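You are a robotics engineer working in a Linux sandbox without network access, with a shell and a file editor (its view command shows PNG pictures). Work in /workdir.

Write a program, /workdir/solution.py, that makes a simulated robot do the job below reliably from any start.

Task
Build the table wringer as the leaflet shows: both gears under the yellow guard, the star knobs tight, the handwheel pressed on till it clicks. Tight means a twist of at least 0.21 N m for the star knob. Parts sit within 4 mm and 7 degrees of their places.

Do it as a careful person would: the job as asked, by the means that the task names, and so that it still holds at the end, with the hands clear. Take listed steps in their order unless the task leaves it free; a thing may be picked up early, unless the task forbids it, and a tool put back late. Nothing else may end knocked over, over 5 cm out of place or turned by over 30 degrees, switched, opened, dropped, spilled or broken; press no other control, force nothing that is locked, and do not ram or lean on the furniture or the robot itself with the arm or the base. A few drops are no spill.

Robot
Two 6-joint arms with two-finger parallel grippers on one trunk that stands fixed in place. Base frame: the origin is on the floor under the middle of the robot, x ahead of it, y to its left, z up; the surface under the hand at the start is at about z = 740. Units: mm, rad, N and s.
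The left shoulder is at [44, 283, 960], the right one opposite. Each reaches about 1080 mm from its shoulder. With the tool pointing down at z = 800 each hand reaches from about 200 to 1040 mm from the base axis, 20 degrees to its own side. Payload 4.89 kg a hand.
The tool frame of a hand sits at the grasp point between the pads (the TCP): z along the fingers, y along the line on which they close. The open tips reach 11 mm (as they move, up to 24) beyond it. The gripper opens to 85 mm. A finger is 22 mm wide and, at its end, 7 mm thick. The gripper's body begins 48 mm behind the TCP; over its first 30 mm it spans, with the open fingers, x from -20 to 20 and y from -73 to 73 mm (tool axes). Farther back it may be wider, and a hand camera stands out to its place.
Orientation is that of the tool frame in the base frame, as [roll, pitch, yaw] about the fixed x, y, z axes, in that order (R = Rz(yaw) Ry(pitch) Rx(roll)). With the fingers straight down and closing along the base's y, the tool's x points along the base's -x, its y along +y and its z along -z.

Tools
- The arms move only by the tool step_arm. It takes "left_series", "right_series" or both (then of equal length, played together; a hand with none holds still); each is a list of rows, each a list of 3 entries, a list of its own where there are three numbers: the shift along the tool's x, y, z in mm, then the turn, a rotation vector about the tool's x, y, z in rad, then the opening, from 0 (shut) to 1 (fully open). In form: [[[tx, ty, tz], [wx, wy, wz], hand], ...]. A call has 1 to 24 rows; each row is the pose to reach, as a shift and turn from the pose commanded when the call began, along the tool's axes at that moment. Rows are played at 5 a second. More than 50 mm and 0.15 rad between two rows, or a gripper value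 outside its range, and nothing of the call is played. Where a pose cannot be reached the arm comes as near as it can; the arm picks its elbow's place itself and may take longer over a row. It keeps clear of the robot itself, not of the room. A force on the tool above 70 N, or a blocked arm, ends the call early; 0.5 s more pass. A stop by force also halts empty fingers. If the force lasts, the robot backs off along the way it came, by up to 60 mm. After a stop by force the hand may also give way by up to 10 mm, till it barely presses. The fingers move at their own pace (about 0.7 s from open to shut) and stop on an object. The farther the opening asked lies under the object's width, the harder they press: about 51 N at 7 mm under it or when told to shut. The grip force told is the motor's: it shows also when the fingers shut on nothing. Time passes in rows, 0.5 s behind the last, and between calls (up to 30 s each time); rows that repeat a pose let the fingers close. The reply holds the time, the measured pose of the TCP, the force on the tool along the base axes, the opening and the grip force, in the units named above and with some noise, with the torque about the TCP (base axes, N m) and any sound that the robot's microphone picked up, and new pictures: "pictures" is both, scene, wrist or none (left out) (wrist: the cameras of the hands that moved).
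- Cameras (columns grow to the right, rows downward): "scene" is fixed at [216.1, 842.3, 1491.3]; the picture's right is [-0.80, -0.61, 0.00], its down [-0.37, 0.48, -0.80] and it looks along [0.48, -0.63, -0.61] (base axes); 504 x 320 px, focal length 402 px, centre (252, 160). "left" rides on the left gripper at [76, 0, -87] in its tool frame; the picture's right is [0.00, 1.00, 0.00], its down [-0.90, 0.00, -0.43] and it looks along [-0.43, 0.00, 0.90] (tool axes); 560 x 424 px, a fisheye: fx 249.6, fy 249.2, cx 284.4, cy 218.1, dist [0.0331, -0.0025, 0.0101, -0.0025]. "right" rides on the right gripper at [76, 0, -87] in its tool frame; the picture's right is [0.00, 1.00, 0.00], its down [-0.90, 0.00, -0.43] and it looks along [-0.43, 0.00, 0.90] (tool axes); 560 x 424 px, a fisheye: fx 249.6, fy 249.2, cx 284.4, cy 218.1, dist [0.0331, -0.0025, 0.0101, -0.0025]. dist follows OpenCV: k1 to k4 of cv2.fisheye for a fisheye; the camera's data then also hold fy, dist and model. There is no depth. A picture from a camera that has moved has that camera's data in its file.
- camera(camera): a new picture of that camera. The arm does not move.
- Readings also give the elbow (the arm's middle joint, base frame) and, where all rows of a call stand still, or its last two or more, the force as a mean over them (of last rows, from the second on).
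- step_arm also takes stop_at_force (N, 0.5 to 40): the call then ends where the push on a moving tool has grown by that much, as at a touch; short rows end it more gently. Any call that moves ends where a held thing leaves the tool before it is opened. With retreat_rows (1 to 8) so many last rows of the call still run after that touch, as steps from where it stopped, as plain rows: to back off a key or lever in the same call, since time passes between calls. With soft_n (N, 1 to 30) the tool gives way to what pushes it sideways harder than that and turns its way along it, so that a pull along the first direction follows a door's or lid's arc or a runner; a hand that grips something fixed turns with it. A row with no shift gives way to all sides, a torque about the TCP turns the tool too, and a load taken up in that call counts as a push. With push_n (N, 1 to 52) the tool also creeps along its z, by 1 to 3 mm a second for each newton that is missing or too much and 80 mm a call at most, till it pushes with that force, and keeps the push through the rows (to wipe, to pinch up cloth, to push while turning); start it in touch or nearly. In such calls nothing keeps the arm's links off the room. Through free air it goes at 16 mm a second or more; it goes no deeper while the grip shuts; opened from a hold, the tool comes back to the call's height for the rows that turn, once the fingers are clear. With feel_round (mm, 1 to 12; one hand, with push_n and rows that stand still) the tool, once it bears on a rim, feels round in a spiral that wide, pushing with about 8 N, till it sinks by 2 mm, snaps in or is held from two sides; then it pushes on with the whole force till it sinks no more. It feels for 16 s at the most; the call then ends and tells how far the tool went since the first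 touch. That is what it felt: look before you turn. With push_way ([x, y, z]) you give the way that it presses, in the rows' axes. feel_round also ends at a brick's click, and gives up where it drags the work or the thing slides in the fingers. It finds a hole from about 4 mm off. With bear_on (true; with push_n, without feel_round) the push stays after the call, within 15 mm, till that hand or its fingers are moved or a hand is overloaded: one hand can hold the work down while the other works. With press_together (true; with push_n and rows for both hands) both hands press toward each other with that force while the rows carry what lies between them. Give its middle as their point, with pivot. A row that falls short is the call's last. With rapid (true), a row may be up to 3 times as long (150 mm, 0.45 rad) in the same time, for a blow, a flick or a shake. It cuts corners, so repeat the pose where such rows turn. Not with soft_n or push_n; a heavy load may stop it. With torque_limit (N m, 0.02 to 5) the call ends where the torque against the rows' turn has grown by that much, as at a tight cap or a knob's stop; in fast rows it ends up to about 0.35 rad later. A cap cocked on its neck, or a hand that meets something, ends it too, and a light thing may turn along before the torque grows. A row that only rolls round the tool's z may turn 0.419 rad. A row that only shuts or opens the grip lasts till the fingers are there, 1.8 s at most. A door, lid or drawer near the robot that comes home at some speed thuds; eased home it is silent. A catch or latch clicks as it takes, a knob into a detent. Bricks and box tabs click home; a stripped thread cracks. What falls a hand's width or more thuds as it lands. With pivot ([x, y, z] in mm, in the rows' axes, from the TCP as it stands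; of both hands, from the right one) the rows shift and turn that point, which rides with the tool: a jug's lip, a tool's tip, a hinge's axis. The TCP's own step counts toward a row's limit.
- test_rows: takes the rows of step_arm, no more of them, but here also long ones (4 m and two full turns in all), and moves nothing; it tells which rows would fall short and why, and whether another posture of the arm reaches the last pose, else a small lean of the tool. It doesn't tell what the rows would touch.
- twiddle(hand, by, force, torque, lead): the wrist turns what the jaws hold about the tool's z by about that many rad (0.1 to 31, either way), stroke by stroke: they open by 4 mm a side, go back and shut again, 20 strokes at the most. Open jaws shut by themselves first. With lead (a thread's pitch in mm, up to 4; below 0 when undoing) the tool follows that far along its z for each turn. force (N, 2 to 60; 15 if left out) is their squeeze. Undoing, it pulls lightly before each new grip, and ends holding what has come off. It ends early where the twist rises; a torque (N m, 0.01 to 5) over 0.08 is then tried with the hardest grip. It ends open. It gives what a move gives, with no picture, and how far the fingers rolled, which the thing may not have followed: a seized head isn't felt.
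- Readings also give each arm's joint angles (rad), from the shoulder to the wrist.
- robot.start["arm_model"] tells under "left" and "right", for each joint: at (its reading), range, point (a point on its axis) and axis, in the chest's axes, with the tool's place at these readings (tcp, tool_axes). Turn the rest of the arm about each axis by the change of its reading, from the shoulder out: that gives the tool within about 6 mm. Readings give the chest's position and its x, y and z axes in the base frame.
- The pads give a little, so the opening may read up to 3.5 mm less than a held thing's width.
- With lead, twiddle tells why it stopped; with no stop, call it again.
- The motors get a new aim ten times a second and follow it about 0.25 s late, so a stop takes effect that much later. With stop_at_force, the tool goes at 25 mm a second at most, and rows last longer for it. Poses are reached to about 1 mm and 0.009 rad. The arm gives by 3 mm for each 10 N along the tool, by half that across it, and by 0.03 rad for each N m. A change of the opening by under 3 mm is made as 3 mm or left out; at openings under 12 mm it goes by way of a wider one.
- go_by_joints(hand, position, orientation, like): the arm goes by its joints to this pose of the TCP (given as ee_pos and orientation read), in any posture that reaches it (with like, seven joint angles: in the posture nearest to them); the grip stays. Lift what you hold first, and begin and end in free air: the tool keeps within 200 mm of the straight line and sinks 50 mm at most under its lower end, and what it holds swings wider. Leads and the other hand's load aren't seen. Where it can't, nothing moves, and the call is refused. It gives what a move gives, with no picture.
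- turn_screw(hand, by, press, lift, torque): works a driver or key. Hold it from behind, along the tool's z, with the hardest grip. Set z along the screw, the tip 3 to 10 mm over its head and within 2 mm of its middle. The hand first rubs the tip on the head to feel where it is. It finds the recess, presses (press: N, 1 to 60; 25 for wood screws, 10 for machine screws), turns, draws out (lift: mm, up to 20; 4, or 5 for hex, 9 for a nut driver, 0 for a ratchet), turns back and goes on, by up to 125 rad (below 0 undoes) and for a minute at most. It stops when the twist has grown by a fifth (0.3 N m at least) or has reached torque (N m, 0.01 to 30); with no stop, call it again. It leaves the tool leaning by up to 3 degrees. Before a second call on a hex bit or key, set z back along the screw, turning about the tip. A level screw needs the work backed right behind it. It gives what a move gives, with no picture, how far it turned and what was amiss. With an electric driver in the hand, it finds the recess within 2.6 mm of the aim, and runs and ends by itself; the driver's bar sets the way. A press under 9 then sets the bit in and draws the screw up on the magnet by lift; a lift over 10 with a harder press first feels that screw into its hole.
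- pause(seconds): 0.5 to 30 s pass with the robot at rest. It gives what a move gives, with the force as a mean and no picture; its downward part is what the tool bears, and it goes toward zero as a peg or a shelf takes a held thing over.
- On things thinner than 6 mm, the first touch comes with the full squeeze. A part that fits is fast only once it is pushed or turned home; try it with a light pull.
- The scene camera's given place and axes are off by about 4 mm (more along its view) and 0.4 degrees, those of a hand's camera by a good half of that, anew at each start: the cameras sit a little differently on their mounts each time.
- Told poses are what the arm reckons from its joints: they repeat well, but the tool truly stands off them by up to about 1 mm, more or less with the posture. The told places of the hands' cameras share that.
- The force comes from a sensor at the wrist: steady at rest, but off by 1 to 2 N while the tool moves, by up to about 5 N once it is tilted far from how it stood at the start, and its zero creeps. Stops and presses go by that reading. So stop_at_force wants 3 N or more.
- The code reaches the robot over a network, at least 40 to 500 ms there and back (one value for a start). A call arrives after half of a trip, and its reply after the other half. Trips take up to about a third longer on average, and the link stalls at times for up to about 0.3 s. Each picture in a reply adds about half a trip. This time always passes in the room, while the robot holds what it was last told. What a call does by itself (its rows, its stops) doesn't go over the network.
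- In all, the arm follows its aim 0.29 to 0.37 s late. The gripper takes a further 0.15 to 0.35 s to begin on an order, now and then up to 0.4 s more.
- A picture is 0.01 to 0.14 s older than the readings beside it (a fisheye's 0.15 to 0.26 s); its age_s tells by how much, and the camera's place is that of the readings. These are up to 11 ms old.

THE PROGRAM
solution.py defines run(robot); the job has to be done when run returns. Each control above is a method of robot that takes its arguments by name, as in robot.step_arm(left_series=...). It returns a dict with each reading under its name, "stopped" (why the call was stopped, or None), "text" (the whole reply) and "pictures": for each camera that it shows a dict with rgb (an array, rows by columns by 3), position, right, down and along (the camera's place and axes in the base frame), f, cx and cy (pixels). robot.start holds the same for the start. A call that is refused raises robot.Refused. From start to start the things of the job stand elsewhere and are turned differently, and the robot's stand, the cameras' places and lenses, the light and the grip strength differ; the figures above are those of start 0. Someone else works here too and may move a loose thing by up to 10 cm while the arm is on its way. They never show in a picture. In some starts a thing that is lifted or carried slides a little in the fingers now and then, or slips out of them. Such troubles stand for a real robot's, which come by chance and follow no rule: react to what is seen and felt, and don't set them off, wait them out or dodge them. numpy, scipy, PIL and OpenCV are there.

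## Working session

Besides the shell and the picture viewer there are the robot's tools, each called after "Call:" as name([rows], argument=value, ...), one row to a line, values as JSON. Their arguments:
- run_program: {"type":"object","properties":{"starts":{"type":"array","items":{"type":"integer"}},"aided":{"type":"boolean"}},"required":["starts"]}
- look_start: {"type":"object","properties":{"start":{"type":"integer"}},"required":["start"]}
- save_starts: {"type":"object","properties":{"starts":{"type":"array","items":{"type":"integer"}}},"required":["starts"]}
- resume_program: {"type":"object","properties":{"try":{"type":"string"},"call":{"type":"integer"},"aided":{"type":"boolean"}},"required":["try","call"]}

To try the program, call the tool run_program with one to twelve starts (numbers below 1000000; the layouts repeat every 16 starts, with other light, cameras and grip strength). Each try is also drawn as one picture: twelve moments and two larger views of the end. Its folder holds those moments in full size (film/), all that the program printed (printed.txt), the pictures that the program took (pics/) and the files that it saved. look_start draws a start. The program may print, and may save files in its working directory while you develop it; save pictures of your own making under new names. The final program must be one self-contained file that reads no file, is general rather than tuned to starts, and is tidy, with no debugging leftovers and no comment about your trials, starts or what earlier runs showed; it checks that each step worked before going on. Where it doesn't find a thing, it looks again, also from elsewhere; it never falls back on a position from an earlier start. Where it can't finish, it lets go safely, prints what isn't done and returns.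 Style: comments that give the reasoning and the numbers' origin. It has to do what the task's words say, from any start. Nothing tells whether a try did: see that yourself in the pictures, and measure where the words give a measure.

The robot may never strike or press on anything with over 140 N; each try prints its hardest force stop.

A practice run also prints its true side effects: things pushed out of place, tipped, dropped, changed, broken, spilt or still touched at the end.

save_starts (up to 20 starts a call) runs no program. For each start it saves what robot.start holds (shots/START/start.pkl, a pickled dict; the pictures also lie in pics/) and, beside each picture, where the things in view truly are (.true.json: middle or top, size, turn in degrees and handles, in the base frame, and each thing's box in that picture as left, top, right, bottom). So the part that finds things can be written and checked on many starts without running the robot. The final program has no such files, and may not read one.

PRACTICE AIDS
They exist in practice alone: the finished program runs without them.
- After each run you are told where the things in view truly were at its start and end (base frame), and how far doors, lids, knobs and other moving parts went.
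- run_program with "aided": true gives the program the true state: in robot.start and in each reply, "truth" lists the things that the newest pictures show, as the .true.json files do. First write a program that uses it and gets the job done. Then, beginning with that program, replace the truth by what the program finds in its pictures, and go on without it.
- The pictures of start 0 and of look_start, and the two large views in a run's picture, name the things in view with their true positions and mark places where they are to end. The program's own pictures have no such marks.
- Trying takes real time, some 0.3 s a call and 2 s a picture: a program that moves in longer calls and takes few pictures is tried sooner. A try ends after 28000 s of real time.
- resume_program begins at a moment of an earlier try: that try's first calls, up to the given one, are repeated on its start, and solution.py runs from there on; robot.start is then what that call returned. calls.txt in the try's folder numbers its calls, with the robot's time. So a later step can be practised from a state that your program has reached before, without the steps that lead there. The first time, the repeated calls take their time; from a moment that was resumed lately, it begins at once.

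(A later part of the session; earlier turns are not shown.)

```bash
cd /workdir/dev/src; cat 75_bench.py; cat 50_arm.py
```

```text
# ---------------------------------------------------------------- knowing what stands where

# Share of a part's edges that the pictures show.  On the right part it is 0.5 to 0.95,
# on clutter up to 0.45, on the bare table under 0.15.
SURE, LIKELY, PRESENT, ABSENT = 0.55, 0.45, 0.3, 0.18
# Places (x, y to the arm's own side) from which the cameras see the whole table: first and second try.
LOOKOUTS = ([(830, 480), (790, 170)], [(640, 560), (660, 300), (850, 320), (680, 40)])
# Large parts of a telling colour first: what they take up is left out when the others are sought.
SEARCH_ORDER = (BLUE, CREAM, BOARD, WHEEL, BAR, GUARD, SPRING, BRONZE, BLACK, KNOB, PAN)


class Bench(Room):
    """Looks for the parts and keeps their poses up to date."""

    def __init__(self, robot):
        super().__init__(robot)
        self.frame = self.rest = None  # the wringer's frame and the rollers' rest

    def loose(self, kind=None):
        return [thing for thing in self.things if isinstance(thing, Part) and thing.seat is None
                and thing is not self.frame and kind in (None, thing.kind)]

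    def besides(self, part):
        return [thing for thing in self.things if thing is not part]

    def place_frame(self, pose):
        self.frame.pose = pose
        for thing in self.things:
            if isinstance(thing, Part) and thing.seat is not None:
                thing.pose = pose @ thing.seat

    def views_from(self, arm, poses):
        """Pictures from those of the tool poses that the empty hand can get to."""
        self.park(self.other(arm))
        arm.asked = FULL_OPENING  # open fingers leave the middle of the picture free
        views = []
        for pose in poses:
            if arm.strain(pose) < np.inf and self.route(arm, pose) is not None:
                self.travel(arm, pose)
                views.append(arm.look())
        return views

    def overview(self, places):
        return [view for arm in self.arms for view in self.views_from(
            arm, [shift(x, -arm.sense * y, TABLE + 290) @ DOWN for x, y in places])]

    def look_closer(self, point, count=2, line=0 * X):
        """Pictures of a point from nearby and from different sides; if may be, along a line."""
        sight = unit([-0.26, 0, 0.97])  # in the tool frame: near the picture's middle, clear of the fingers
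        options, spots = [], point + 8 * np.array([0 * X, X, -X, Y, -Y])
        for arm, far, lean, side in itertools.product(
                self.arms, (200, 250, 300, 360), (-15, 0, 20, 40), (-90, -60, -30, 0, 30, 60, 90)):
            pose = (shift(point) @ turn(side * DEG * Z) @ turn(-lean * DEG * Y) @ DOWN
                    @ shift(-CAMERA_AT - far * sight))
            eye, cost = carry(pose, CAMERA_AT), arm.strain(pose) + far / 100 + abs(side) / 200
            # Parts not yet found may stand anywhere; but for the frame none is over 100 mm high.
            if (cost < np.inf and pose[2, 3] > TABLE + 135
                    and self.gaps(arm, arm.joints(pose)[None], FULL_OPENING, alone=True)[0] > ROOMY):
                hidden = np.any([thing.shape.hides(carry(inv(thing.pose), spots), carry(inv(thing.pose), eye))
                                 for thing in [TABLE_TOP, *self.things]], 0).mean()
                options.append((cost + 4 * hidden - 5 * abs(unit(eye - point) @ line), arm, pose, eye))
        views = []
        for _, arm, pose, eye in sorted(options, key=lambda option: option[0]):
            if len(views) < count and all(unit(eye - point) @ unit(view.eye - point) < np.cos(32 * DEG)
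                                          for view in views):
                views += self.views_from(arm, [pose])
        return views

    def find(self, kind, views):
        """The pose of one more part of a kind.  Further pictures that it takes are added to `views`."""
        inspected, lookouts = [], [LOOKOUTS[1]]
        for _ in range(8):
            fits = [best_fit(kind, guesses, views, self.things)
                    for guesses in patches(kind, views, self.things)]
            doubtful = []
            for pose, found in sorted(fits, key=lambda result: -result[1]):
                middle = carry(pose, kind.shape.middle)
                seen_close = any(norm(middle - point) < 40 for point in inspected)
                if found >= (LIKELY if seen_close and not doubtful else SURE):
                    return self.facing(pose) if kind is GUARD else pose
                if found >= PRESENT and not seen_close:
                    doubtful.append(middle)
            if doubtful:
                inspected.append(doubtful[0])
                views += self.look_closer(doubtful[0])
            elif lookouts:
                views += self.overview(lookouts.pop())
            else:
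                break
        raise Trouble(f"no {kind.name} was found")

    def facing(self, pose):
        """The guard's pose or that turned half round: the grey table shows through its open side."""
        foot, vote = pose[:3, 3], 0
        for view in self.look_closer(foot + 15 * Z, line=pose[:3, 0]):
            saturation = sample(view.tones, view.pixels(foot[None]))[0, 1]  # 0.9 on a wall, 0.3 inside
            vote += unit(view.eye - foot) @ pose[:3, 0] * (0.65 - saturation)
        return pose if vote >= 0 else pose @ turn(np.pi * Z)

    def calibrate(self, arm):
        """Finds how the camera sits on the hand, from pictures of the frame with the hand turned."""
        side, (x, y, _) = -arm.sense, self.frame.middle
        place = shift(min(x - 50, 810), y + side * 140, TABLE + 225)
        views = self.views_from(arm, [
            place @ turn(-lean * DEG * Y) @ turn(-side * tilt * DEG * X) @ DOWN @ turn(side * roll * DEG * Z)
            for lean, tilt, roll in [(15, 0, -150), (15, 0, -70), (15, 0, 0), (15, 0, 80), (35, 0, 0), (10, 30, 60)]])
        pose, found = fit(FRAME.shape, self.frame.pose, views, FLAT, (8, 6, 4, 3))
        if len(views) >= 3:
            pose, found = fit(FRAME.shape, pose, views, FLAT, (6, 4, 3, 2, 2, 1.5, 1.5), mount=True)
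        if found < PRESENT:
            arm.mount = np.eye(4)
            raise Trouble("the frame is not where it was seen")
        self.frame.pose = pose
        return views

    def survey(self):
        """Finds the frame, all parts and, under them, their stands."""
        self.things = []
        views = self.overview(LOOKOUTS[0])
        self.frame = Part(FRAME, self.find(FRAME, views))
        self.things.append(self.frame)
        for arm in self.right, self.left:
            views += self.calibrate(arm)
        for kind in SEARCH_ORDER:
            for _ in range(kind.count):
                self.things.append(Part(kind, self.find(kind, views)))
            if kind is CREAM:
                self.rest = stand(ROLLER_REST, self.things[-2:])
                self.things.append(self.rest)
            elif kind in (BOARD, WHEEL):
                self.things.append(stand(BOARD_REST if kind is BOARD else WHEEL_REST, self.loose(kind)))
        places = np.vstack([thing.balls[:, :2] for thing in self.things])
        self.area = places.min(0), np.minimum(places.max(0), [1060, np.inf])  # the leaflet stands behind

    def seek(self, part, views):
        """Finds a part again that fell or was moved: it may lie anyhow and on anything."""
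        kind, known = part.kind, [thing for thing in self.things if not thing.hints]
        hinted = [carry(hint, kind.shape.middle) for hint in part.hints]
        inspected, best = [], (None, 0)

        def misses(place):
            return sum(norm(place - point) < 40 for point in part.missed_at)

        def sightings(count):
            if kind is PAN:  # it has no colour of its own, but neither does it roll away
                return hinted + [poses[0][:3, 3] for poses in patches(kind, views, known)]
            # Beyond the known part of the table, the floor and the leaflet have such colours too.
            return sorted((lump.mean(0) for lump in lumps(kind, views, known, hinted)),
                          key=lambda place: misses(place) + 1.5 * (box_distance(place[:2], *self.area) > 40))[:count]

        def places():
            for hint, place in zip(part.hints, hinted):
                if best_fit(kind, [hint], views, known)[1] >= SURE:
                    yield place
            yield from sightings(2) + hinted
            views.extend(self.overview(LOOKOUTS[1]))
            yield from sightings(6)

        for place in places():
            if any(norm(place - point) < 40 for point in inspected):
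                continue
            inspected.append(place)
            close = self.look_closer(place, 3 + misses(place))
            views += close
            near = [thing for thing in known if norm(thing.middle - place) < 400]
            guesses = [hint for hint, point in zip(part.hints, hinted) if norm(point - place) < 60]
            guesses += first_guesses(kind, place, close, near) if close else []
            if guesses and len(close) > 1:
                best = max(best, free_fit(kind, guesses, close, near), key=lambda result: result[1])
            if best[1] >= SURE:
                break
        if best[1] < LIKELY:
            part.missed_at += inspected
            raise Trouble(f"the {kind.name} was not found again")
        part.pose, part.hints, part.missed_at = best[0], [], []

    def recheck(self):
        """Looks over the table again, and seeks whatever may no longer be where it was."""
        views = self.overview(LOOKOUTS[0])
        pose, found = best_fit(FRAME, [self.frame.pose], views, self.besides(self.frame))
        if found < PRESENT:
            self.things.remove(self.frame)
            try:
                pose = self.find(FRAME, views)
            finally:
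                self.things.append(self.frame)
        self.place_frame(pose)
        self.sight_rest(views)
        lost = [part for part in self.loose() if part.hints]
        for part in self.loose():
            if not part.hints and best_fit(part.kind, [part.pose], views, self.besides(part))[1] < LIKELY:
                part.hints = [part.pose]
                lost.insert(0, part)  # it is probably only hidden, and could be taken for another
        for part in lost:
            try:
                self.seek(part, views)
            except Trouble as trouble:  # the next steps may not need it yet
                print("Trouble:", trouble)

    def sight_rest(self, views):
        """The rollers' rest is light, and the boards need it later; a falling part can shove it."""
        known = [thing for thing in self.besides(self.rest) if not thing.hints]
        pose, found = best_fit(REST, [self.rest.pose], views, known)
        if found < SURE:
            pose, found = max([(pose, found)] + [best_fit(REST, guesses, views, known)
                                                 for guesses in patches(REST, views, known)
                                                 if norm(guesses[0][:3, 3] - pose[:3, 3]) < 120],
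                              key=lambda result: result[1])
        if found >= LIKELY:
            self.rest.pose = pose

    def sight_frame(self, views):
        """Measures the frame anew.  Seen from where the hand works, the arm's own errors drop out."""
        last = on_table(*self.frame.pose[:2, 3], yaw_of(self.frame.pose))

        def measure(offset):
            return fit(FRAME.shape, last @ shift(offset), views, [2, 2, 0.3, 0.001, 0.001, 0.01],
                       (6, 5, 3, 2, 1.5), self.besides(self.frame))

        pose, found = measure(0 * X)
        if found < SURE:  # it may have been pushed farther than the fit looks
            pose, found = max([(pose, found)] + [measure(far * way) for far in (-16, -7, 7, 16) for way in (X, Y)],
                              key=lambda result: result[1])
        if found < PRESENT:
            raise Trouble("the frame is not where it was")
        self.place_frame(pose)

    def sight_load(self, arm, view):
        """Measures how the part sits between the pads; it may have slid down them.

        One camera cannot tell distance well, so other ways of moving are all but ruled out.
        """
        part, closing = arm.load, arm.pose[:3, 1]
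        pads, level = shift(carry(arm.pose, 12 * Z)), unit(np.cross(closing, Z + 1e-3))
        pads[:3, :3] = np.c_[level, closing, np.cross(level, closing)]
        merit, swing = judge(part.kind, [view], self.besides(part)), min(0.04, 4 / part.shape.size.max())
        still = fit(part.shape, part.pose, [view], [1, 0.3, 1, 0.003, 0.02, 0.005], (5, 3, 2, 1.5), axes=pads)
        slid = max((fit(part.shape, pads @ shift(z * Z) @ turn(i * swing * Y) @ inv(pads) @ part.pose, [view],
                        [1, 0.3, 2, 0.003, swing / 2, 0.005], (5, 3, 2, 1.5), axes=pads)
                    for z in (-12, -8, -4, 0, 4) for i in (-1, 0, 1)), key=merit)
        part.pose, found = slid if merit(slid) > merit(still) + 0.15 else still
        arm.in_hand = inv(arm.pose) @ part.pose
        if found < ABSENT:
            raise Trouble(f"the {part.kind.name} does not sit in the hand as it should")


def stand(shape, parts):
    """The stand on which parts were laid out: midway under them, and turned like them."""
    x, y, _ = np.mean([part.pose[:3, 3] for part in parts], 0)
    return Thing(shape, on_table(x, y, yaw_of(parts[0].pose)))

# ---------------------------------------------------------------- one arm

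class Arm:
    """Readings, kinematics and plain moves of one arm."""

    def __init__(self, robot, side):
        self.robot, self.side = robot, side
        self.mount = np.eye(4)  # correction to the camera's told place
        self.load, self.in_hand = None, None  # the part held, and its pose in the tool frame
        self.asked = FULL_OPENING  # the opening that goes with every row
        self.clicks = 0  # how many were heard during this arm's moves
        self.read(robot.start)
        model = robot.start["arm_model"][side]
        points, axes = np.array(model["point"]), np.array(model["axis"])
        self.ranges = np.delete(model["range"], 2, 0)  # the third joint is a fixed one
        self.foot = robot.start["chest position"] + points[0] @ robot.start["chest axes"]
        self.sense = np.sign(axes[0, 2])  # the two arms mirror each other
        flat = points - np.outer(points @ axes[1], axes[1])
        self.upper, self.fore = norm(flat[3] - flat[1]), norm(flat[4] - flat[3])
        self.wrist = (points[6] - points[5]) @ axes[5] * -self.sense
        self.hand = (model["tcp"] - points[5]) @ np.array(model["tool_axes"][2])
        self.aside = (points[6] - points[0]) @ axes[1]

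    def read(self, reply):
        self.stopped = reply.get("stopped")
        self.clicks += any(sound in str(reply.get("heard")) for sound in ("snap", "click"))
        self.pose = shift(reply[self.side + "_ee_pos"])
        self.pose[:3, :3] = Rotation.from_euler("xyz", reply[self.side + "_orientation"]).as_matrix()
        self.force = np.array(reply[self.side + "_contact_force"])
        self.moment = np.array(reply[self.side + "_moment"])
        self.opening = float(np.clip(reply[self.side + "_opening"], 0, FULL_OPENING))
        self.squeeze = reply[self.side + "_gripper_force"]
        if self.load:
            self.load.pose = self.pose @ self.in_hand

    # The shoulder turns an upright plane in which upper arm, forearm and the first wrist
    # link move; the hand stands off that plane by `aside`.  So the joints have a closed form.

    def joints(self, poses, checked=True):
        """Joint angles for tool poses, elbow up; if `checked`, NaN where the arm cannot take a pose."""
        across, along = poses[..., :3, 0], poses[..., :3, 2]
        centre = poses[..., :3, 3] - self.hand * along - self.foot
        with np.errstate(invalid="ignore"):
            heading = (np.arctan2(centre[..., 1], centre[..., 0])
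                       - np.arcsin(self.aside / norm(centre[..., :2])))
            ahead, left = plane_axes(heading)
            pitch = np.arctan2(-np.sum(along * ahead, -1), -along[..., 2])
            link = ahead * np.cos(pitch)[..., None] - Z * np.sin(pitch)[..., None]
            end = centre - self.wrist * link
            out, up = np.sum(end * ahead, -1), end[..., 2]
            bend = (out ** 2 + up ** 2 - self.upper ** 2 - self.fore ** 2) / (2 * self.upper * self.fore)
            elbow = np.arccos(bend if checked else np.clip(bend, -1, 1))
            lift = np.arctan2(out, up) - np.arctan2(self.fore * np.sin(elbow),
                                                    self.upper + self.fore * np.cos(elbow))
            lean = np.arcsin(np.sum(along * left, -1))
            roll = np.arctan2(np.sum(across * np.cross(link, along), -1), -np.sum(across * link, -1))
            joints = np.stack([self.sense * heading, lift, elbow, lift + elbow - pitch,
                               np.pi / 2 - self.sense * lean, self.sense * roll], -1)
            # A lean of 90 degrees lines up two wrist joints, where the arm cannot steer.
            good = (np.all((joints > self.ranges[:, 0] + 0.05) & (joints < self.ranges[:, 1] - 0.05), -1)
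                    & (np.abs(lean) < 76 * DEG))
        return np.where(good[..., None], joints, np.nan) if checked else joints

    def skeleton(self, joints):
        """Tool poses for rows of joint angles, and balls that cover the forearm and wrist."""
        q = joints.T[..., None]
        ahead, left = plane_axes(self.sense * joints[:, 0])
        pitch, lean, roll = q[1] + q[2] - q[3], self.sense * (np.pi / 2 - q[4]), self.sense * q[5]
        elbow = self.foot + self.upper * (np.sin(q[1]) * ahead + np.cos(q[1]) * Z)
        end = elbow + self.fore * (np.sin(q[1] + q[2]) * ahead + np.cos(q[1] + q[2]) * Z)
        link = ahead * np.cos(pitch) - Z * np.sin(pitch)
        along = (-Z * np.cos(pitch) - ahead * np.sin(pitch)) * np.cos(lean) + left * np.sin(lean)
        across = -link * np.cos(roll) + np.cross(link, along) * np.sin(roll)
        corner = end + self.aside * left
        centre = corner + self.wrist * link
        poses = np.tile(np.eye(4), (len(joints), 1, 1))
        poses[:, :3] = np.stack([across, np.cross(along, across), along,
                                 centre + self.hand * along], -1)
        outward = -np.sign(self.aside) * left
        middles = np.concatenate([np.linspace(elbow, end, 10), np.linspace(end + 22 * outward, corner, 5),
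                                  np.linspace(corner - 22 * link, centre, 4)]).transpose(1, 0, 2)
        return poses, np.dstack([middles, np.full(middles.shape[:2], 46.0)])  # the links' radius

    def balls(self, joints, opening, loaded=False):
        """Balls over arm and hand, and over what it holds if `loaded`, for rows of joint angles."""
        poses, links = self.skeleton(joints)
        riders = hand_balls(round(opening))
        if loaded and self.load:
            riders = np.vstack([riders, carry_balls(self.in_hand, self.load.shape.balls)])
        return np.concatenate([carry_balls(poses, riders), links], 1)

    def strain(self, poses):
        """How awkward poses are for the arm: 0 is easy, 1 poor, infinity out of reach."""
        joints = self.joints(poses)
        elbow, lean, roll = joints[..., 2], joints[..., 4] - np.pi / 2, joints[..., 5]
        strain = (np.maximum(0, (0.7 - elbow) / 0.4) ** 2  # a straight elbow leaves no room to adjust
                  + np.maximum(0, np.abs(lean) / 0.5 - 1) ** 2 / 2 + (roll / np.pi) ** 4)
        return np.where((elbow > 0.25) & (np.abs(roll) < 2.95), strain, np.inf)

    def behind(self, tool):
        """From where the empty hand comes to a grip: 65 mm back along its fingers, if in reach."""
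        for distance in (65, 50, 35):
            pose = tool @ shift(-Z * distance)
            if self.joints(pose)[2] > 0.3:
                break
        return pose

    def rows(self, poses, origin=None):
        """Rows for step_arm.  Counting them from the measured pose makes up for the arm's sag."""
        back = inv(self.pose if origin is None else origin)
        return [[six[:3].tolist(), six[3:].tolist(), self.asked / FULL_OPENING]
                for six in (twist(back @ pose) for pose in poses)]

    def play(self, poses, **options):
        """Runs through poses, a row each; says whether the last was reached."""
        return play_together([self], [poses], **options)

    def line(self, pose, step=20.0, **options):
        return self.play(between(self.pose, pose, step), **options)

    def push(self, way, force, rows=5, **options):
        """Presses along a direction in the room, following whatever gives."""
        self.play([self.pose] * rows, push_n=force, push_way=(way @ self.pose[:3, :3]).tolist(), **options)

    def grip(self, opening):
        self.asked = float(np.clip(opening, 0, FULL_OPENING))
        self.play([self.pose])

    def holds(self):
        """Whether something keeps the fingers from the opening asked."""
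        return self.opening > self.asked + 2.5 and self.squeeze > 10

    def look(self):
        return View(self.robot.camera(camera=self.side)["pictures"][self.side], self)


def play_together(arms, ways, origin=None, **options):
    """Runs arms through equally many poses each; says whether the last was reached."""
    for first in range(0, len(ways[0]), 20):  # 20 rows stay under a half turn
        series = {arm.side + "_series": arm.rows(way[first:first + 20], origin) for arm, way in zip(arms, ways)}
        reply = arms[0].robot.step_arm(**series, **options)
        for arm in arms:
            arm.read(reply)
            if arm.load and not arm.holds():  # the grip may only have faltered
                arm.read(arm.robot.pause(seconds=1))
            if arm.load and not arm.holds():
                raise Trouble(f"the {arm.load.kind.name} slipped out of the hand")
        if reply["stopped"] or any("out of reach" in key for key in reply):
            return False
    return True


def plane_axes(heading):
    """The level directions along and to the left of a heading."""
    cos, sin, zero = np.cos(heading), np.sin(heading), np.zeros_like(heading)
    return np.stack([cos, sin, zero], -1), np.stack([-sin, cos, zero], -1)
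```

```bash
cd /workdir/runs/050_start127; cat printed.txt; sed -n 105,200p calls.txt | cut -c1-220
```

```text
Done: finding the parts
Done: placing the frame
Done: bronze block
Done: bronze block
Done: drip pan
Trouble: the cream roller does not go in
Done: cream roller
Trouble: the blue roller is not where it was
Done: blue roller
Done: black block
Done: black block
Done: spring
Done: spring
Done: guard
Done: top bar
Done: star knob
Trouble: the fingers missed the star knob
Done: star knob
Done: far feed board
Done: near feed board
Done: handwheel
Done: pressing the handwheel on
105 262.6 s step_arm
106 262.8 s camera
107 264.5 s step_arm
108 266.4 s step_arm
109 268.6 s step_arm
110 270.1 s step_arm
111 273.0 s step_arm
112 273.2 s camera
113 275.1 s step_arm
114 276.2 s step_arm
115 277.5 s step_arm
116 278.8 s step_arm
117 280.7 s step_arm
118 287.0 s step_arm
119 288.6 s step_arm
120 294.9 s step_arm
121 296.3 s step_arm
122 305.3 s step_arm
123 306.7 s step_arm
124 312.4 s step_arm
125 315.3 s step_arm
126 316.4 s step_arm
127 317.8 s step_arm
128 318.0 s camera
129 319.9 s step_arm
130 321.0 s step_arm
131 322.4 s step_arm
132 323.6 s step_arm
133 325.3 s step_arm
134 331.3 s step_arm
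135 332.9 s step_arm
136 340.4 s step_arm
137 341.8 s step_arm
138 346.5 s step_arm
139 349.4 s step_arm
140 350.5 s step_arm
141 351.8 s step_arm
142 352.0 s camera
143 354.1 s step_arm
144 355.2 s step_arm
145 356.6 s step_arm
146 358.1 s step_arm
147 359.7 s step_arm
148 366.3 s step_arm
149 368.0 s step_arm
150 375.4 s step_arm
151 376.8 s step_arm
152 394.3 s step_arm
153 397.2 s step_arm
154 398.3 s step_arm
155 401.0 s step_arm
156 402.3 s step_arm
157 403.6 s step_arm
158 405.1 s step_arm
159 406.8 s step_arm
160 410.8 s step_arm
161 414.3 s step_arm
162 414.5 s camera
163 418.3 s step_arm
164 418.5 s camera
165 421.8 s step_arm
166 424.5 s step_arm
167 424.7 s camera
168 427.6 s step_arm
169 427.9 s camera
170 447.1 s step_arm
171 452.0 s step_arm
172 452.2 s camera
173 455.4 s step_arm
174 455.6 s camera
175 459.5 s step_arm
176 463.3 s step_arm
177 463.5 s camera
178 493.1 s step_arm
179 493.5 s camera
180 497.5 s step_arm
181 501.7 s step_arm
182 501.9 s camera
183 507.1 s step_arm
184 509.2 s step_arm
185 509.5 s camera
186 539.3 s step_arm
187 544.2 s step_arm
188 544.4 s camera
189 547.6 s step_arm
190 547.9 s camera
191 552.0 s step_arm
192 556.3 s step_arm
193 556.5 s camera
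194 587.7 s step_arm
195 592.9 s step_arm
196 593.1 s camera
197 594.9 s step_arm
198 596.8 s step_arm
199 599.1 s step_arm
200 601.0 s step_arm
```

```bash
cd /workdir/dev; ls; cat build.sh; cat dbg.py; for f in x1.py x3.py x5.py; do echo "--- $f"; cat $f; done; ls /workdir/runs/050_start127
```

```text
build.sh
crop.py
dbg.py
e.py
ed.py
eng.py
ev.py
ev2.py
ex.py
fin.py
final_048.py
final_050.py
fr.pkl
geo.py
lay.py
lib.py
lu.py
mc.py
mc2.sh
mm.sh
mock.py
models.py
pc.py
pf.py
sd.sh
sheet.py
show.py
show2.py
sm.sh
src
src_old
src_v030
src_v032
src_v033
src_v034
src_v038
src_v040
src_v042
src_v048
src_v050
st.py
t.py
t2.py
t3.py
t_guard.py
tr.py
trace.txt
views.txt
views_survey13.txt
vw.py
wheels.pkl
x1.py
x2.py
x3.py
x4.py
x5.py
xlib.py
#!/bin/bash
# usage: build.sh [extra files...]  -> /workdir/solution.py and dev/lib.py
cd /workdir/dev; cat src/*.py > lib.py; cat src/*.py "$@" > ../solution.py; python -m py_compile ../solution.py && wc -l ../solution.py

# ======================= development hooks (not part of the final program)
import pickle,sys,time,traceback
NAMES={'black pressure block':BLACK,'drip pan':PAN,'star knob':KNOB,'red spring':SPRING,'yellow gear guard':GUARD,'blue roller':BLUE,'bronze bearing block':BRONZE,'top bar':BAR,'feed board':BOARD,'cream roller':CREAM,'wringer frame':FRAME}
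KINDS={k.name:k for k in list(NAMES.values())+[WHEEL,REST]}
np.set_printoptions(precision=2,suppress=True,linewidth=200)
def from_truth(t):
    k=NAMES[t['name']]; yaw=t['yaw']*DEG-(np.pi/2 if 'roller' in t['name'] else 0)
    P=on_table(*t['centre'][:2],yaw,k.rest); return Part(k,P@shift(-k.shape.middle*[1,1,0]))
def six(T): s=twist(T); return np.r_[s[:3],s[3:]/DEG].round(1).tolist()
ROOM=[]; TR=[None]
def log(*a):
    if TR[0] is None: TR[0]=open('trace.txt','w')
    print(*a,file=TR[0],flush=True)
class Logged:
    def __init__(s,r): s.r=r; s.start=r.start; s.n=0; s.t=0; s.Refused=r.Refused; s.truth=r.start.get('truth')
    def __getattr__(s,k):
        f=getattr(s.r,k)
        def g(**a):
            s.n+=1; o=f(**a); s.t=o.get('t',s.t); s.truth=o.get('truth',s.truth)
            if k=='camera': return o
            sides=[x for x in('left','right') if x+'_series' in a or a.get('hand')==x]
            opt=' '.join(f'{x[0]}{len(v)}' if 'series' in x else f'{x}={v}' for x,v in a.items() if x!='push_way')
            fr=sys._getframe(1); names=[]
            while fr and len(names)<2:
                if fr.f_code.co_name not in('play_together','play','line','both','press','w'): names.append(fr.f_code.co_name)
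                fr=fr.f_back
            extra={x:v for x,v in o.items() if not x.startswith(('left_','right_','left joint','right joint','chest','pictures','truth','text','stopped','taken')) and x!='t'}
            log(f"  {s.n} t={s.t} {'<'.join(names)} {opt} "+' '.join(f"p={o[x+'_ee_pos']} f={o[x+'_contact_force']} o={o[x+'_opening']} g={o[x+'_gripper_force']}"+(f" m={o[x+'_moment']}" if {'tighten','thread_roller','slide_in'}&set(names) else '') for x in sides)+(f" STOP={str(o.get('stopped'))[:150]}" if o.get('stopped') else '')+(f' EXTRA={extra}' if extra else ''))
            return o
        return g
VIEWLOG=[]
_look=Arm.look
def look(arm):
    v=_look(arm); v.call=arm.robot.n
    VIEWLOG.append(dict(call=v.call,truth=arm.robot.truth,side=arm.side,tool=v.tool,opening=v.opening,mount=arm.mount,load=arm.load.kind.name if arm.load else None,in_hand=arm.in_hand,lost=[bool(t.hints) for t in ROOM[0].things if isinstance(t,Part)] if ROOM else [],things=[(t.kind.name,t.pose) for t in ROOM[0].things if isinstance(t,Part)] if ROOM else []))
    pickle.dump(VIEWLOG,open('views.pkl','wb')); return v
Arm.look=look
_fit=fit
def fit(shape,pose,views,*a,**k):
    P,f=_fit(shape,pose,views,*a,**k); who=sys._getframe(1).f_code.co_name
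    if who not in('<genexpr>','<listcomp>','best_fit','free_fit','sits','vote') and ROOM:
        log(f" FIT {who} {[x.name for x in KINDS.values() if x.shape is shape][0]} {[v.call for v in views]} {f:.2f} d={six(inv(pose)@P)}")
    return P,f
def wrap(cls,name,after):
    f=getattr(cls,name)
    def w(s,*a,**k):
        r=f(s,*a,**k); after(s,r,*a); return r
    setattr(cls,name,w)
def _move(s,m,*a):
    with np.errstate(all='ignore'): T=m.goal@m.tool; log(f" MOVE {m.part.kind.name} {m.arm.side} cost {m.cost:.1f} from {six(m.part.pose)} to {six(m.goal)} leans {np.degrees(np.arccos(-(m.part.pose@m.tool)[2,2])):.0f} {np.degrees(np.arccos(-T[2,2])):.0f} skew {norm(m.grip.skew)/DEG:.0f}")
_grasp=Hands.grasp
def grasp(s,m,*a): _move(s,m); return _grasp(s,m,*a)
Hands.grasp=grasp
_push=Hands.push
def push(s,m): log(f" PUSH {m.part.kind.name} {m.arm.side} cost {m.cost:.2f} from {m.part.middle.round()} by {(m.goal-m.part.pose)[:3,3].round()} lean {np.degrees(np.arccos(-(m.part.pose@m.tool)[2,2])):.0f}"); return _push(s,m)
Hands.push=push
_print=print
def print(*a,**k):
    if len(a)>1 and isinstance(a[1],Exception) and not isinstance(a[1],Trouble): log('TROUBLE EXC',repr(a[1])[:200]); log(traceback.format_exc())
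    _print(*a,**k)
wrap(Bench,'find',lambda s,r,k,v:log(f' FOUND {k.name} {six(r)} views {len(v)}'))
wrap(Builder,'station',lambda s,r,*a:log(f' STATION {six(s.frame.pose)} -> {six(r[0])} clear {[p.kind.name for p in r[1]]}'))
wrap(Builder,'slide_in',lambda s,r,arm,place,*a:log(f' SLIDE {arm.load.kind.name} {r} {six(inv(s.frame.pose@place)@arm.load.pose)}'))
def _seat(s,r,part,*a):
    for t in s.robot.truth or []:
        if NAMES.get(t['name'],WHEEL if t['name']=='red handwheel' else None) is part.kind and norm(t['centre']-part.middle)<60: log(f" TRUTH {t['name']} {carry(inv(s.frame.pose),np.array(t['centre']))-carry(part.seat,part.shape.middle)} tilt {t['tilt']}")
wrap(Builder,'check_seat',_seat)
def truth_of(s,part):
    T=[t for t in s.robot.truth or [] if NAMES.get(t['name'],WHEEL if t['name']=='red handwheel' else None) is part.kind]
    return T
def _sought(s,r,part,*a):
    r=part.pose
    m=carry(r,part.shape.middle); T=sorted(truth_of(s,part),key=lambda t:norm(t['centre']-m))[:1]
    log(f" SOUGHT {part.kind.name} mid {m.round(1)} up {r[2,:3].round(2)} tilt {np.degrees(np.arccos(np.clip(r[2,2],-1,1))):.0f} | "+' '.join(f"err {(m-t['centre']).round(1)} tilt {t['tilt']}" for t in T))
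wrap(Bench,'seek',_sought)
_ff=free_fit
def free_fit(kind,g,v,k):
    t0=time.process_time(); r=_ff(kind,g,v,k); log(f" FREEFIT {kind.name} {len(g)} guesses {[x.call for x in v]} {r[1]:.2f} at {carry(r[0],kind.shape.middle).round()} up {r[0][2,:3].round(2)} {time.process_time()-t0:.0f}s"); return r
wrap(Builder,'sits',lambda s,r,p,v:log(f' SITS {p.kind.name} {r}'))
_sr=Bench.sight_rest
def sight_rest(s,v):
    P=s.rest.pose; _sr(s,v); log(' REST',six(inv(P)@s.rest.pose))
Bench.sight_rest=sight_rest
_sl=Bench.sight_load
def sight_load(s,arm,v):
    P=arm.load.pose; _sl(s,arm,v); d=six(inv(P)@arm.load.pose)
    if max(map(abs,d))>2.5: log(' LOAD moved',d)
Bench.sight_load=sight_load
class _P(pickle.Pickler):
    def persistent_id(s,o):
        if isinstance(o,type) and globals().get(o.__name__) is o: return 'c'+o.__name__
        if isinstance(o,Kind): return 'k'+o.name
        if isinstance(o,Logged): return 'robot'
        for k in KINDS.values():
            if o is k.shape: return 's'+k.name
def checkpoint(room):
    room.tried.clear()
    with open(f'state{room.robot.n}.pkl','wb') as f: _P(f).dump(room)
def restore(robot,run,n,now=None):
    robot=Logged(robot); robot.n=now or n
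    class U(pickle.Unpickler):
        def persistent_load(s,i): return robot if i=='robot' else globals()[i[1:]] if i[0]=='c' else KINDS[i[1:]] if i[0]=='k' else KINDS[i[1:]].shape
    room=U(open(f'/workdir/runs/{run}/state{n}.pkl','rb')).load(); ROOM.append(room); room.tried=collections.Counter()
    if now:
        for a in room.arms: a.read(robot.start); a.asked=a.opening
    for t in room.things:
        if not hasattr(t.shape,'radius'): t.shape.radius=norm(t.shape.size)/2
        if t is room.rest: t.shape=ROLLER_REST
        if isinstance(t,Part):
            if not hasattr(t,'missed_at'): t.missed_at=[]
            t.colour=t.kind.colour
            if not hasattr(t,'laid_out'): t.laid_out=t.taken_from
    return room
_init=Trouble.__init__
def _tinit(s,*a): _init(s,*a); log('TROUBLE',*a)
Trouble.__init__=_tinit
RESUME=None; LAST=99
def run(robot):
    if RESUME: b=restore(robot,*RESUME)
    else: b=Builder(Logged(robot)); b.done=0; ROOM.append(b)
    jobs=b.jobs(); t0=time.process_time()
    while b.done<min(LAST,len(jobs)):
        log('JOB',b.done,jobs[b.done][0],'call',b.robot.n,'t',b.robot.t,'cpu',round(time.process_time()-t0)); checkpoint(b)
        if not b.attempt(jobs[b.done][1]): print('Not done:',jobs[b.done][0],'call',b.robot.n); break
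        b.done+=1
    b.attempt(b.free_hands); print('jobs done',b.done,'of',len(jobs))
--- x1.py
RESUME=('044_start69',176); LAST=6
--- x3.py
LAST=6
--- x5.py
def run(robot):
    r=Logged(robot); a=Arm(r,'left'); a.asked=0
    along=np.array([np.cos(-92*DEG),np.sin(-92*DEG),0])
    def show(): r.camera(camera='left'); print(a.pose[:3,3],a.force,a.moment,[(t['centre'],t['tilt'],t['foot_top_z']) for t in r.truth if t['name'] in('cream roller',)])
    show(); a.play([shift(5*np.sin(x)*along-Z)@a.pose for x in np.linspace(0,2*np.pi,17)]); show(); a.grip(48); a.line(shift(60*Z)@a.pose); show()
calls.txt
film
film.png
pics
printed.txt
solution.py
```

```bash
cd /workdir/dev; cat src/60_parts.py; cat tr.py; cat sd.sh; cat ed.py; cat pc.py
```

```text
# ---------------------------------------------------------------- the parts

PLAY = 11.0  # by so much the fingers open beyond a part's width
ROOMY = 25.0  # gap kept on the way from place to place


class Thing:
    """Something that stands in the room."""

    colour = "wood"  # that of the stands
    hints = ()  # poses at which to look first, while it is not sure where it is

    def __init__(self, shape, pose):
        self.shape, self.pose = shape, pose

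    @property
    def middle(self):
        return carry(self.pose, self.shape.middle)

    @property
    def balls(self):
        return carry_balls(self.pose, self.shape.balls)

    def widened(self, margin):
        """A box round it, with a margin."""
        return Thing(Shape([box(*zip(self.shape.low - margin, self.shape.high + margin))], 100), self.pose)

    def gaps(self, balls):
        """Distance from each ball to the boxes round this thing's solids."""
        middles, radii = carry(inv(self.pose), balls[..., :3]), balls[..., 3]
        gaps = box_distance(middles, self.shape.low, self.shape.high) - radii
        near, boxes = gaps < ROOMY, self.shape.boxes
        gaps[near] = box_distance(middles[near][:, None], boxes[:, 0], boxes[:, 1]).min(1) - radii[near]
        return gaps


class Part(Thing):
    def __init__(self, kind, pose):
        super().__init__(kind.shape, pose)
        self.kind, self.colour = kind, kind.colour
        self.laid_out = self.taken_from = pose  # where it stood by itself at first, and last
        self.seat = None  # its pose in the frame, once it is built in
        self.missed_at = []  # places where it was sought in vain


def box_distance(points, low, high):
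    return norm(np.maximum(0, np.maximum(low - points, points - high)))


class Grip:
    """A way to hold a part: the tool's pose in the part's frame, and what speaks against it."""

    def __init__(self, pose, width=0.0, cost=0.0, fits=True, skew=0 * Z):
        self.pose, self.width, self.cost = pose, width, cost
        self.fits = fits  # whether the part can go into the frame like this
        self.skew = skew  # a rotation vector: by so much the closing pads turn the part about its middle
        self.opening = width + PLAY + width * np.sin(norm(skew))

    def moved(self, motion, cost):
        return Grip(motion @ self.pose, self.width, self.cost + cost, self.fits)

    def skewed(self, degrees, axis):
        return Grip(self.pose, self.width, self.cost + 1 + abs(degrees) / 25, False, degrees * DEG * axis)


def astride(closing, middle, width, lean, past):
    """The two tool poses whose pads close on two parallel faces, with the tips `past` a point.

    They lean about the line on which the pads close, which leaves these flat on the faces.
    """
    along = carry(turn(lean * closing), -Z)
    poses = np.array([shift(middle + along * (past - tip_reach(width)))] * 2)
    poses[:, :3, :3] = [np.c_[np.cross(side * closing, along), side * closing, along] for side in BOTH]
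    return poses


def grips(closing, middle, width, floor, leans=range(-60, 61, 10), cost=0.0, fits=True):
    """Grips from above; a lean adds up to 170 mm of reach.

    The tips go up to 11 mm past `middle`, but no corner of theirs below `floor`.
    """
    return [Grip(pose, width, cost + (lean / (45 * DEG)) ** 2, fits)
            for lean in np.array(leans) * DEG
            for pose in astride(closing, middle, width, lean,
                                min(11, (middle[2] - floor - 11 * abs(np.sin(lean))) / np.cos(lean)))]


def spare_grips(closing, middle, width, leans=range(-180, 180, 15)):
    """Grips from every side, deep and shallow, for a part that has fallen."""
    return [Grip(pose, width, 4 - past / 8, False) for lean in leans for past in (9, 4, -1)
            for pose in astride(closing, middle, width, lean * DEG, past)]


def block_grips(height, floor):
    """A block goes in held by its flanges; the other grips only fetch it from awkward places."""
    middle, steep = (0, 0, height), [s * lean for s in BOTH for lean in (35, 42, 48, 54)]
    found = grips(X, middle, 24, floor) + grips(Y, middle, 35.4, 2.5, cost=0.5, fits=False)
    for closing, width in (X, 24), (Y, 35.4):
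        found += spare_grips(closing, middle, width)
        found += [grip.skewed(skew, Z) for grip in grips(closing, middle, width, 2.5, steep)
                  for skew in (-25, -13, 13, 25)]
    return found


def plank_grips(size, height, floor, places, price):
    """Across a long part; the farther from its middle, the more it hangs."""
    width, thickness = size
    found = [grip for x in places for grip in grips(Y, (x, 0, height), width, floor, cost=abs(x) / price)]
    for x in (-50, 0, 50):  # after a fall also from below, or by its faces
        found += spare_grips(Y, (x, 0, height), width, range(-180, 180, 20))
        found += [grip.moved(shift(thickness / 2 * Z) @ turn(s * np.pi / 2 * X), 1) for s in BOTH
                  for grip in spare_grips(Y, (x, 0, width / 2 - 12), thickness, (-30, 0, 30))]
    return found


def roller_grips():
    """Square to the axis, so that it cannot roll out; shallow where something lies beside it."""
    return ([grip for x in (0, -25, 25, -45, 45) for floor in (-9, -3)
             for grip in grips(Y, (x, 0, 0), 36, floor, [0], abs(x) / 20 + (floor + 9) / 2)]
            + [grip for x in (-55, 0, 55) for grip in spare_grips(Y, (x, 0, 0), 36, (-40, -20, 20, 40))
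               if grip.cost < 4])


def guard_grips():
    return (grips(Y, (-2, 0, 77), 52, 55) + spare_grips(Y, (0, 0, 75), 52) + spare_grips(Y, (0, 0, 14), 52)
            + [grip for y in (-17, 17) for grip in grips(X, (0, y, 75), 24, 55, cost=1, fits=False)
               + spare_grips(X, (0, y, 75), 24)])


def knob_grips():
    """The less the hand leans, the truer it feels the twist."""
    middle = (0, 0, 12.5)
    return ([grip for lean in range(-30, 31, 10)
             for grip in grips(Y, middle, KNOB_WIDTH, 4, [lean], abs(lean) / 20)]
            + grips(Y, middle, KNOB_WIDTH, 4, fits=False) + spare_grips(Y, middle, KNOB_WIDTH))


def wheel_grips():
    """By the rim, best at the top as it is laid out; by the handle or the hub, if it has fallen flat."""
    found = [grip.moved(turn(angle * DEG * X), min(3, abs(angle) / 40)) for angle in range(-40, 221, 20)
             for grip in grips(X, (0, 0, 36), 13.4, 25, [0])]
    for angle in np.arange(0, 180, 20) * DEG:
        found += [grip.moved(shift(28, 36, -2) @ turn(angle * X) @ turn(np.pi / 2 * Y), 3)
                  for grip in grips(Y, (0, 0, 0), 13, -14, range(-50, 51, 25), fits=False)]
        found += [grip.moved(turn(angle * X) @ turn(-np.pi / 2 * Y), 3)
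                  for grip in grips(Y, (0, 0, 11), 25, 7.3, (-15, 0, 15), fits=False)]
    return found


class Kind:
    """What all parts of one sort share.

    `stands` and `falls` name directions of the part that may point down: with the first it can be
    put on the table, best of all with the very first; with the others it may happen to land.
    """

    def __init__(self, name, shape, colour, count, holds, level, order=1, axis=Z, rest=0.0,
                 stands=(-Z,), falls=()):
        self.name, self.shape, self.colour, self.count = name, shape, colour, count
        self.level = level  # height over its origin of the outline that shows best from above
        self.rest = rest  # height of its origin over the table as it is laid out
        self.body = np.vstack([prism.corners for prism in shape.solids if not prism.colour])
        self.marks = [prism for prism in shape.solids if prism.colour in COLOURS]  # tell end from end
        self.colours = [colour] + [prism.colour for prism in self.marks]
        self.period = 2 * np.pi / (min(order, 6) if axis is Z else 1)  # of its look from above
        self.copies = np.array([turn(axis * 2 * np.pi * i / order) for i in range(order)])
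        self.spins = axis * (order >= ROUND)  # the axis about which any turn is as good
        self.long = shape.size.max() > 150
        # Turned half round, most parts have nearly the same outline.
        self.twins = [about((self.body.min(0) + self.body.max(0)) / 2, turn(np.pi * axis))
                      for axis in (0 * X, X, Y, Z)]
        turns = [tilt(down, -Z) for down in (*stands, *falls)]
        self.lies = [shift(-shape.underside(pose) * Z) @ pose for pose in turns]
        self.stands = self.lies[:len(stands)]
        self.holds = self.possible(holds)
        self.fitting = [grip for grip in self.holds if grip.fits]

    def possible(self, holds):
        """Those of some grips that the part itself is not in the way of; the best first."""
        def gap(grip):
            hand = carry_balls(self.swing(grip) @ grip.pose, hand_balls(round(grip.opening)))
            return Thing(self.shape, np.eye(4)).gaps(hand).min()

        return sorted((grip for grip in holds if grip.fits or gap(grip) > 0), key=lambda grip: grip.cost)

    def swing(self, grip):
        """How the closing pads move the part, in its own frame."""
        return about(self.shape.middle, turn(grip.skew))

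    def rough(self):
        """Grips that are not square to the part, for a corner in which the hand has no other room."""
        return self.possible(grip.skewed(skew, axis)
                             for grip in self.holds if 2.8 < grip.cost < 4 and not any(grip.skew)
                             for axis in grip.pose[:3, :3:2].T for skew in (-28, -14, 14, 28))


KNOB_WIDTH = 31.5  # as the fingers read it, however they meet the lobes
ROUND = 24  # a round part is tried in steps of 15 degrees
FRAME = Kind("frame", frame_shape(), "green", 1, [], 12)
REST = Kind("rollers' rest", ROLLER_REST, "wood", 1, [], 5, 2)
BRONZE = Kind("bronze block", bronze_shape(), "bronze", 2, block_grips(7, 2.5), 11, 2,
              stands=(-Z, X, Y, Z))
PAN = Kind("drip pan", pan_shape(), "steel", 1, plank_grips((56, 16), 10, 3, range(-60, 61, 20), 50), 12, 2,
           falls=(Y, Z))
CREAM, BLUE = (Kind(colour + " roller", roller_shape(colour == "cream"), colour, 1, roller_grips(),
                    0, 2 * ROUND, X, 25.5, stands=(), falls=(-Z,)) for colour in ("cream", "blue"))
BLACK = Kind("black block", black_shape(), "black", 2, block_grips(14, 8.5), 15, 2, stands=(-Z, X, Y),
             falls=((9.5, 0, 8.1), (0, 9.5, 13.8), (8, 0, -5), (0, 8, -5.3), Z))  # on its pin or its legs
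SPRING = Kind("spring", spring_shape(), "red", 2,
              grips(Y, (0, 0, 12), 17, 4) + spare_grips(Y, (0, 0, 11), 17), 12, ROUND, stands=(-Z, X),
              falls=(Z,))
SPRING.copies = np.vstack([SPRING.copies, SPRING.copies @ about(SPRING.shape.middle, turn(np.pi * X))])
GUARD = Kind("guard", guard_shape(), "yellow", 1, guard_grips(), 88, stands=(-Z, -X, X, Y, -Y), falls=(Z,))
BAR = Kind("top bar", plate_shape(250.5, 57.5, 12, [(s * POST_X, t * STUD_Y) for s in BOTH for t in BOTH]),
           "green", 1, plank_grips((57.5, 12), 7, 2.5, (0, -20, 20), 25), 10, 2, falls=(Y, Z))
KNOB = Kind("star knob", knob_shape(), "black", 2, knob_grips(), 14, ROUND,
            stands=(-Z, X, Z), falls=((6.5, 0, -7.5),))
KNOB.twins = [twin @ turn(i * 15 * DEG * Z) for twin in KNOB.twins[:2] for i in range(4)]
BOARD = Kind("feed board", plate_shape(200, 58, 8, [(s * LEG_X, 0) for s in BOTH]), "wood", 2,
             plank_grips((58, 8), 4, -0.5, (0,), 1) + grips(Y, (0, 0, 4), 58, 1, cost=1), 7, 2, rest=12.0,
             falls=(Y, Z))
WHEEL = Kind("handwheel", wheel_shape(), "red", 1, wheel_grips(), 0, rest=53.0,
             stands=(-X,), falls=[(87, -34, 0)] + [carry(turn(i * 30 * DEG * X), Z) for i in range(12)])
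WHEEL.twins = [turn(np.pi * side * Z) @ turn(i * 20 * DEG * X) for side in (0, 1) for i in range(18)]
# tr.py run first last : the calls in a range, compactly
import sys,re
a,b=int(sys.argv[2]),int(sys.argv[3]); n=0; w=int(sys.argv[4]) if len(sys.argv)>4 else 250
for l in open(f'/workdir/runs/{sys.argv[1]}/trace.txt'):
    m=re.match(r'  (\d+) t=',l)
    if m: n=int(m[1])
    if a<=n<=b:
        l=l.strip().replace(', ',' ').replace('press_together=True push_n=','PT').replace('stop_at_force=','sf').replace('STOP=stopped in ','STOP ').replace('the force on the tool changed by as much as was asked','force').replace(' the commanded pose','')
        l=re.sub(r'; now lies.*?( EXTRA|$)',r'\1',l); l=re.sub(r' g=\S+','',l) if len(sys.argv)<6 else l
        print(l[:w])
#!/bin/bash
for r in /workdir/runs/$1*; do echo == $(basename $r); grep -E "^JOB|DROP|FREEFIT|SOUGHT|RESULT|TROUBLE|MOVE|PUSH|LOAD|no move" $r/trace.txt | sed -E 's/ MOVE .* (left|right) cost (\S+) from .* to \[([^,]*), ([^,]*), ([^,]*),.*leans (.*) skew.*/  mv \1 \2 ->\3,\4,\5 \6/; s/(FREEFIT|SOUGHT) [a-z ]*( [0-9]| mid)/\1\2/; s/  +/ /g' | cut -c1-150; done
def sub(p,a,b):
    p='/workdir/dev/'+p; s=open(p).read(); assert s.count(a)>=1,(p,a); open(p,'w').write(s.replace(a,b))
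def cut(p,a,b,new):
    p='/workdir/dev/'+p; s=open(p).read(); i=s.index(a); j=s.index(b,i); open(p,'w').write(s[:i]+new+s[j:])
BASE,SHAPES,HAND,VIEW,ARM,PARTS,SEARCH,ROOM,BENCH,HANDS,BUILD=['src/'+n+'.py' for n in '10_base 20_shapes 30_hand 40_view 50_arm 60_parts 65_search 70_room 75_bench 80_handling 85_build'.split()]
# pc.py run numbers [half]: crops round the fingertips of a run's own pictures
import sys,glob,numpy as np,cv2
from PIL import Image
ims=[]; h=int(sys.argv[3]) if len(sys.argv)>3 else 110
for n in sys.argv[2].split(','):
    run,n=n.split(':') if ':' in n else (sys.argv[1],n)
    f=glob.glob(f'/workdir/runs/{run}/pics/{int(n):03d}_*.png')[0]; a=np.array(Image.open(f).convert('RGB'))
    a=cv2.resize(cv2.getRectSubPix(a,(2*h,2*h),(284,min(255,424-h))),(400,400),interpolation=cv2.INTER_CUBIC)[::-1,::-1]
    a=(255*(a/255.)**.75).astype(np.uint8).copy(); cv2.putText(a,f.split('/')[-1][:-4],(5,20),0,.6,(255,255,0),2); ims.append(a)
while len(ims)%4: ims.append(0*ims[0])
Image.fromarray(np.vstack([np.hstack(ims[i:i+4]) for i in range(0,len(ims),4)])).save('/workdir/view/a.png')
```

```bash
cd /workdir/dev; ./build.sh dbg.py x3.py
```

```text
2804 ../solution.py
```

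Call:
run_program(starts=[127], aided=true)

```text
start 127: the program ran to its end; ended at 367 s after 150 calls; force stops 0; side effects: none; picture: runs/051_start127/film.png
truly, at the start (base frame, mm): wringer frame middle [848.0, 13.0, 827.0], turned -91.0 degrees; drip pan middle [862.0, 337.0, 748.0], turned -4.0 degrees; bronze bearing block middle [670.0, 187.0, 750.0], turned 116.0 degrees; black pressure block middle [664.0, -191.0, 754.0], turned 68.0 degrees; red spring middle [886.0, 199.0, 750.0], turned 64.0 degrees; bronze bearing block middle [993.0, 1.0, 750.0], turned 99.0 degrees; black pressure block middle [655.0, -298.0, 754.0], turned 90.0 degrees; red spring middle [767.0, 240.0, 750.0], turned 3.0 degrees; cream roller middle [721.0, -2.0, 766.0], turned 0.0 degrees; blue roller middle [657.0, 11.0, 766.0], turned 0.0 degrees; feed board middle [908.0, -341.0, 756.0], turned -21.0 degrees; feed board middle [876.0, -425.0, 756.0], turned -21.0 degrees; yellow gear guard middle [1008.0, 185.0, 784.0], turned 160.0 degrees; top bar middle [943.0, 421.0, 746.0], turned 2.0 degrees; star knob middle [775.0, 427.0, 749.0], turned -10.0 degrees; star knob middle [670.0, 361.0, 749.0], turned 161.0 degrees
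truly, at the end (base frame, mm): wringer frame middle [848.0, 13.0, 827.0], turned -91.0 degrees; drip pan middle [848.0, -2.0, 762.0], turned 89.0 degrees; bronze bearing block middle [849.0, 113.0, 786.0], turned 89.0 degrees; black pressure block middle [664.0, -191.0, 754.0], turned 68.0 degrees; red spring middle [886.0, 199.0, 750.0], turned 64.0 degrees; bronze bearing block middle [846.0, -117.0, 786.0], turned 89.0 degrees; black pressure block middle [655.0, -298.0, 754.0], turned 90.0 degrees; red spring middle [767.0, 240.0, 750.0], turned 3.0 degrees; cream roller middle [847.0, -4.0, 804.0], turned -1.0 degrees; blue roller middle [658.0, 11.0, 766.0], turned 0.0 degrees; feed board middle [908.0, -341.0, 756.0], turned -21.0 degrees; feed board middle [876.0, -425.0, 756.0], turned -21.0 degrees; yellow gear guard middle [1008.0, 185.0, 784.0], turned 160.0 degrees; top bar middle [943.0, 421.0, 746.0], turned 2.0 degrees; star knob middle [775.0, 427.0, 749.0], turned -10.0 degrees; star knob middle [670.0, 361.0, 749.0], turned 161.0 degrees
Trouble: the fingers missed the bronze block
jobs done 6 of 19
```

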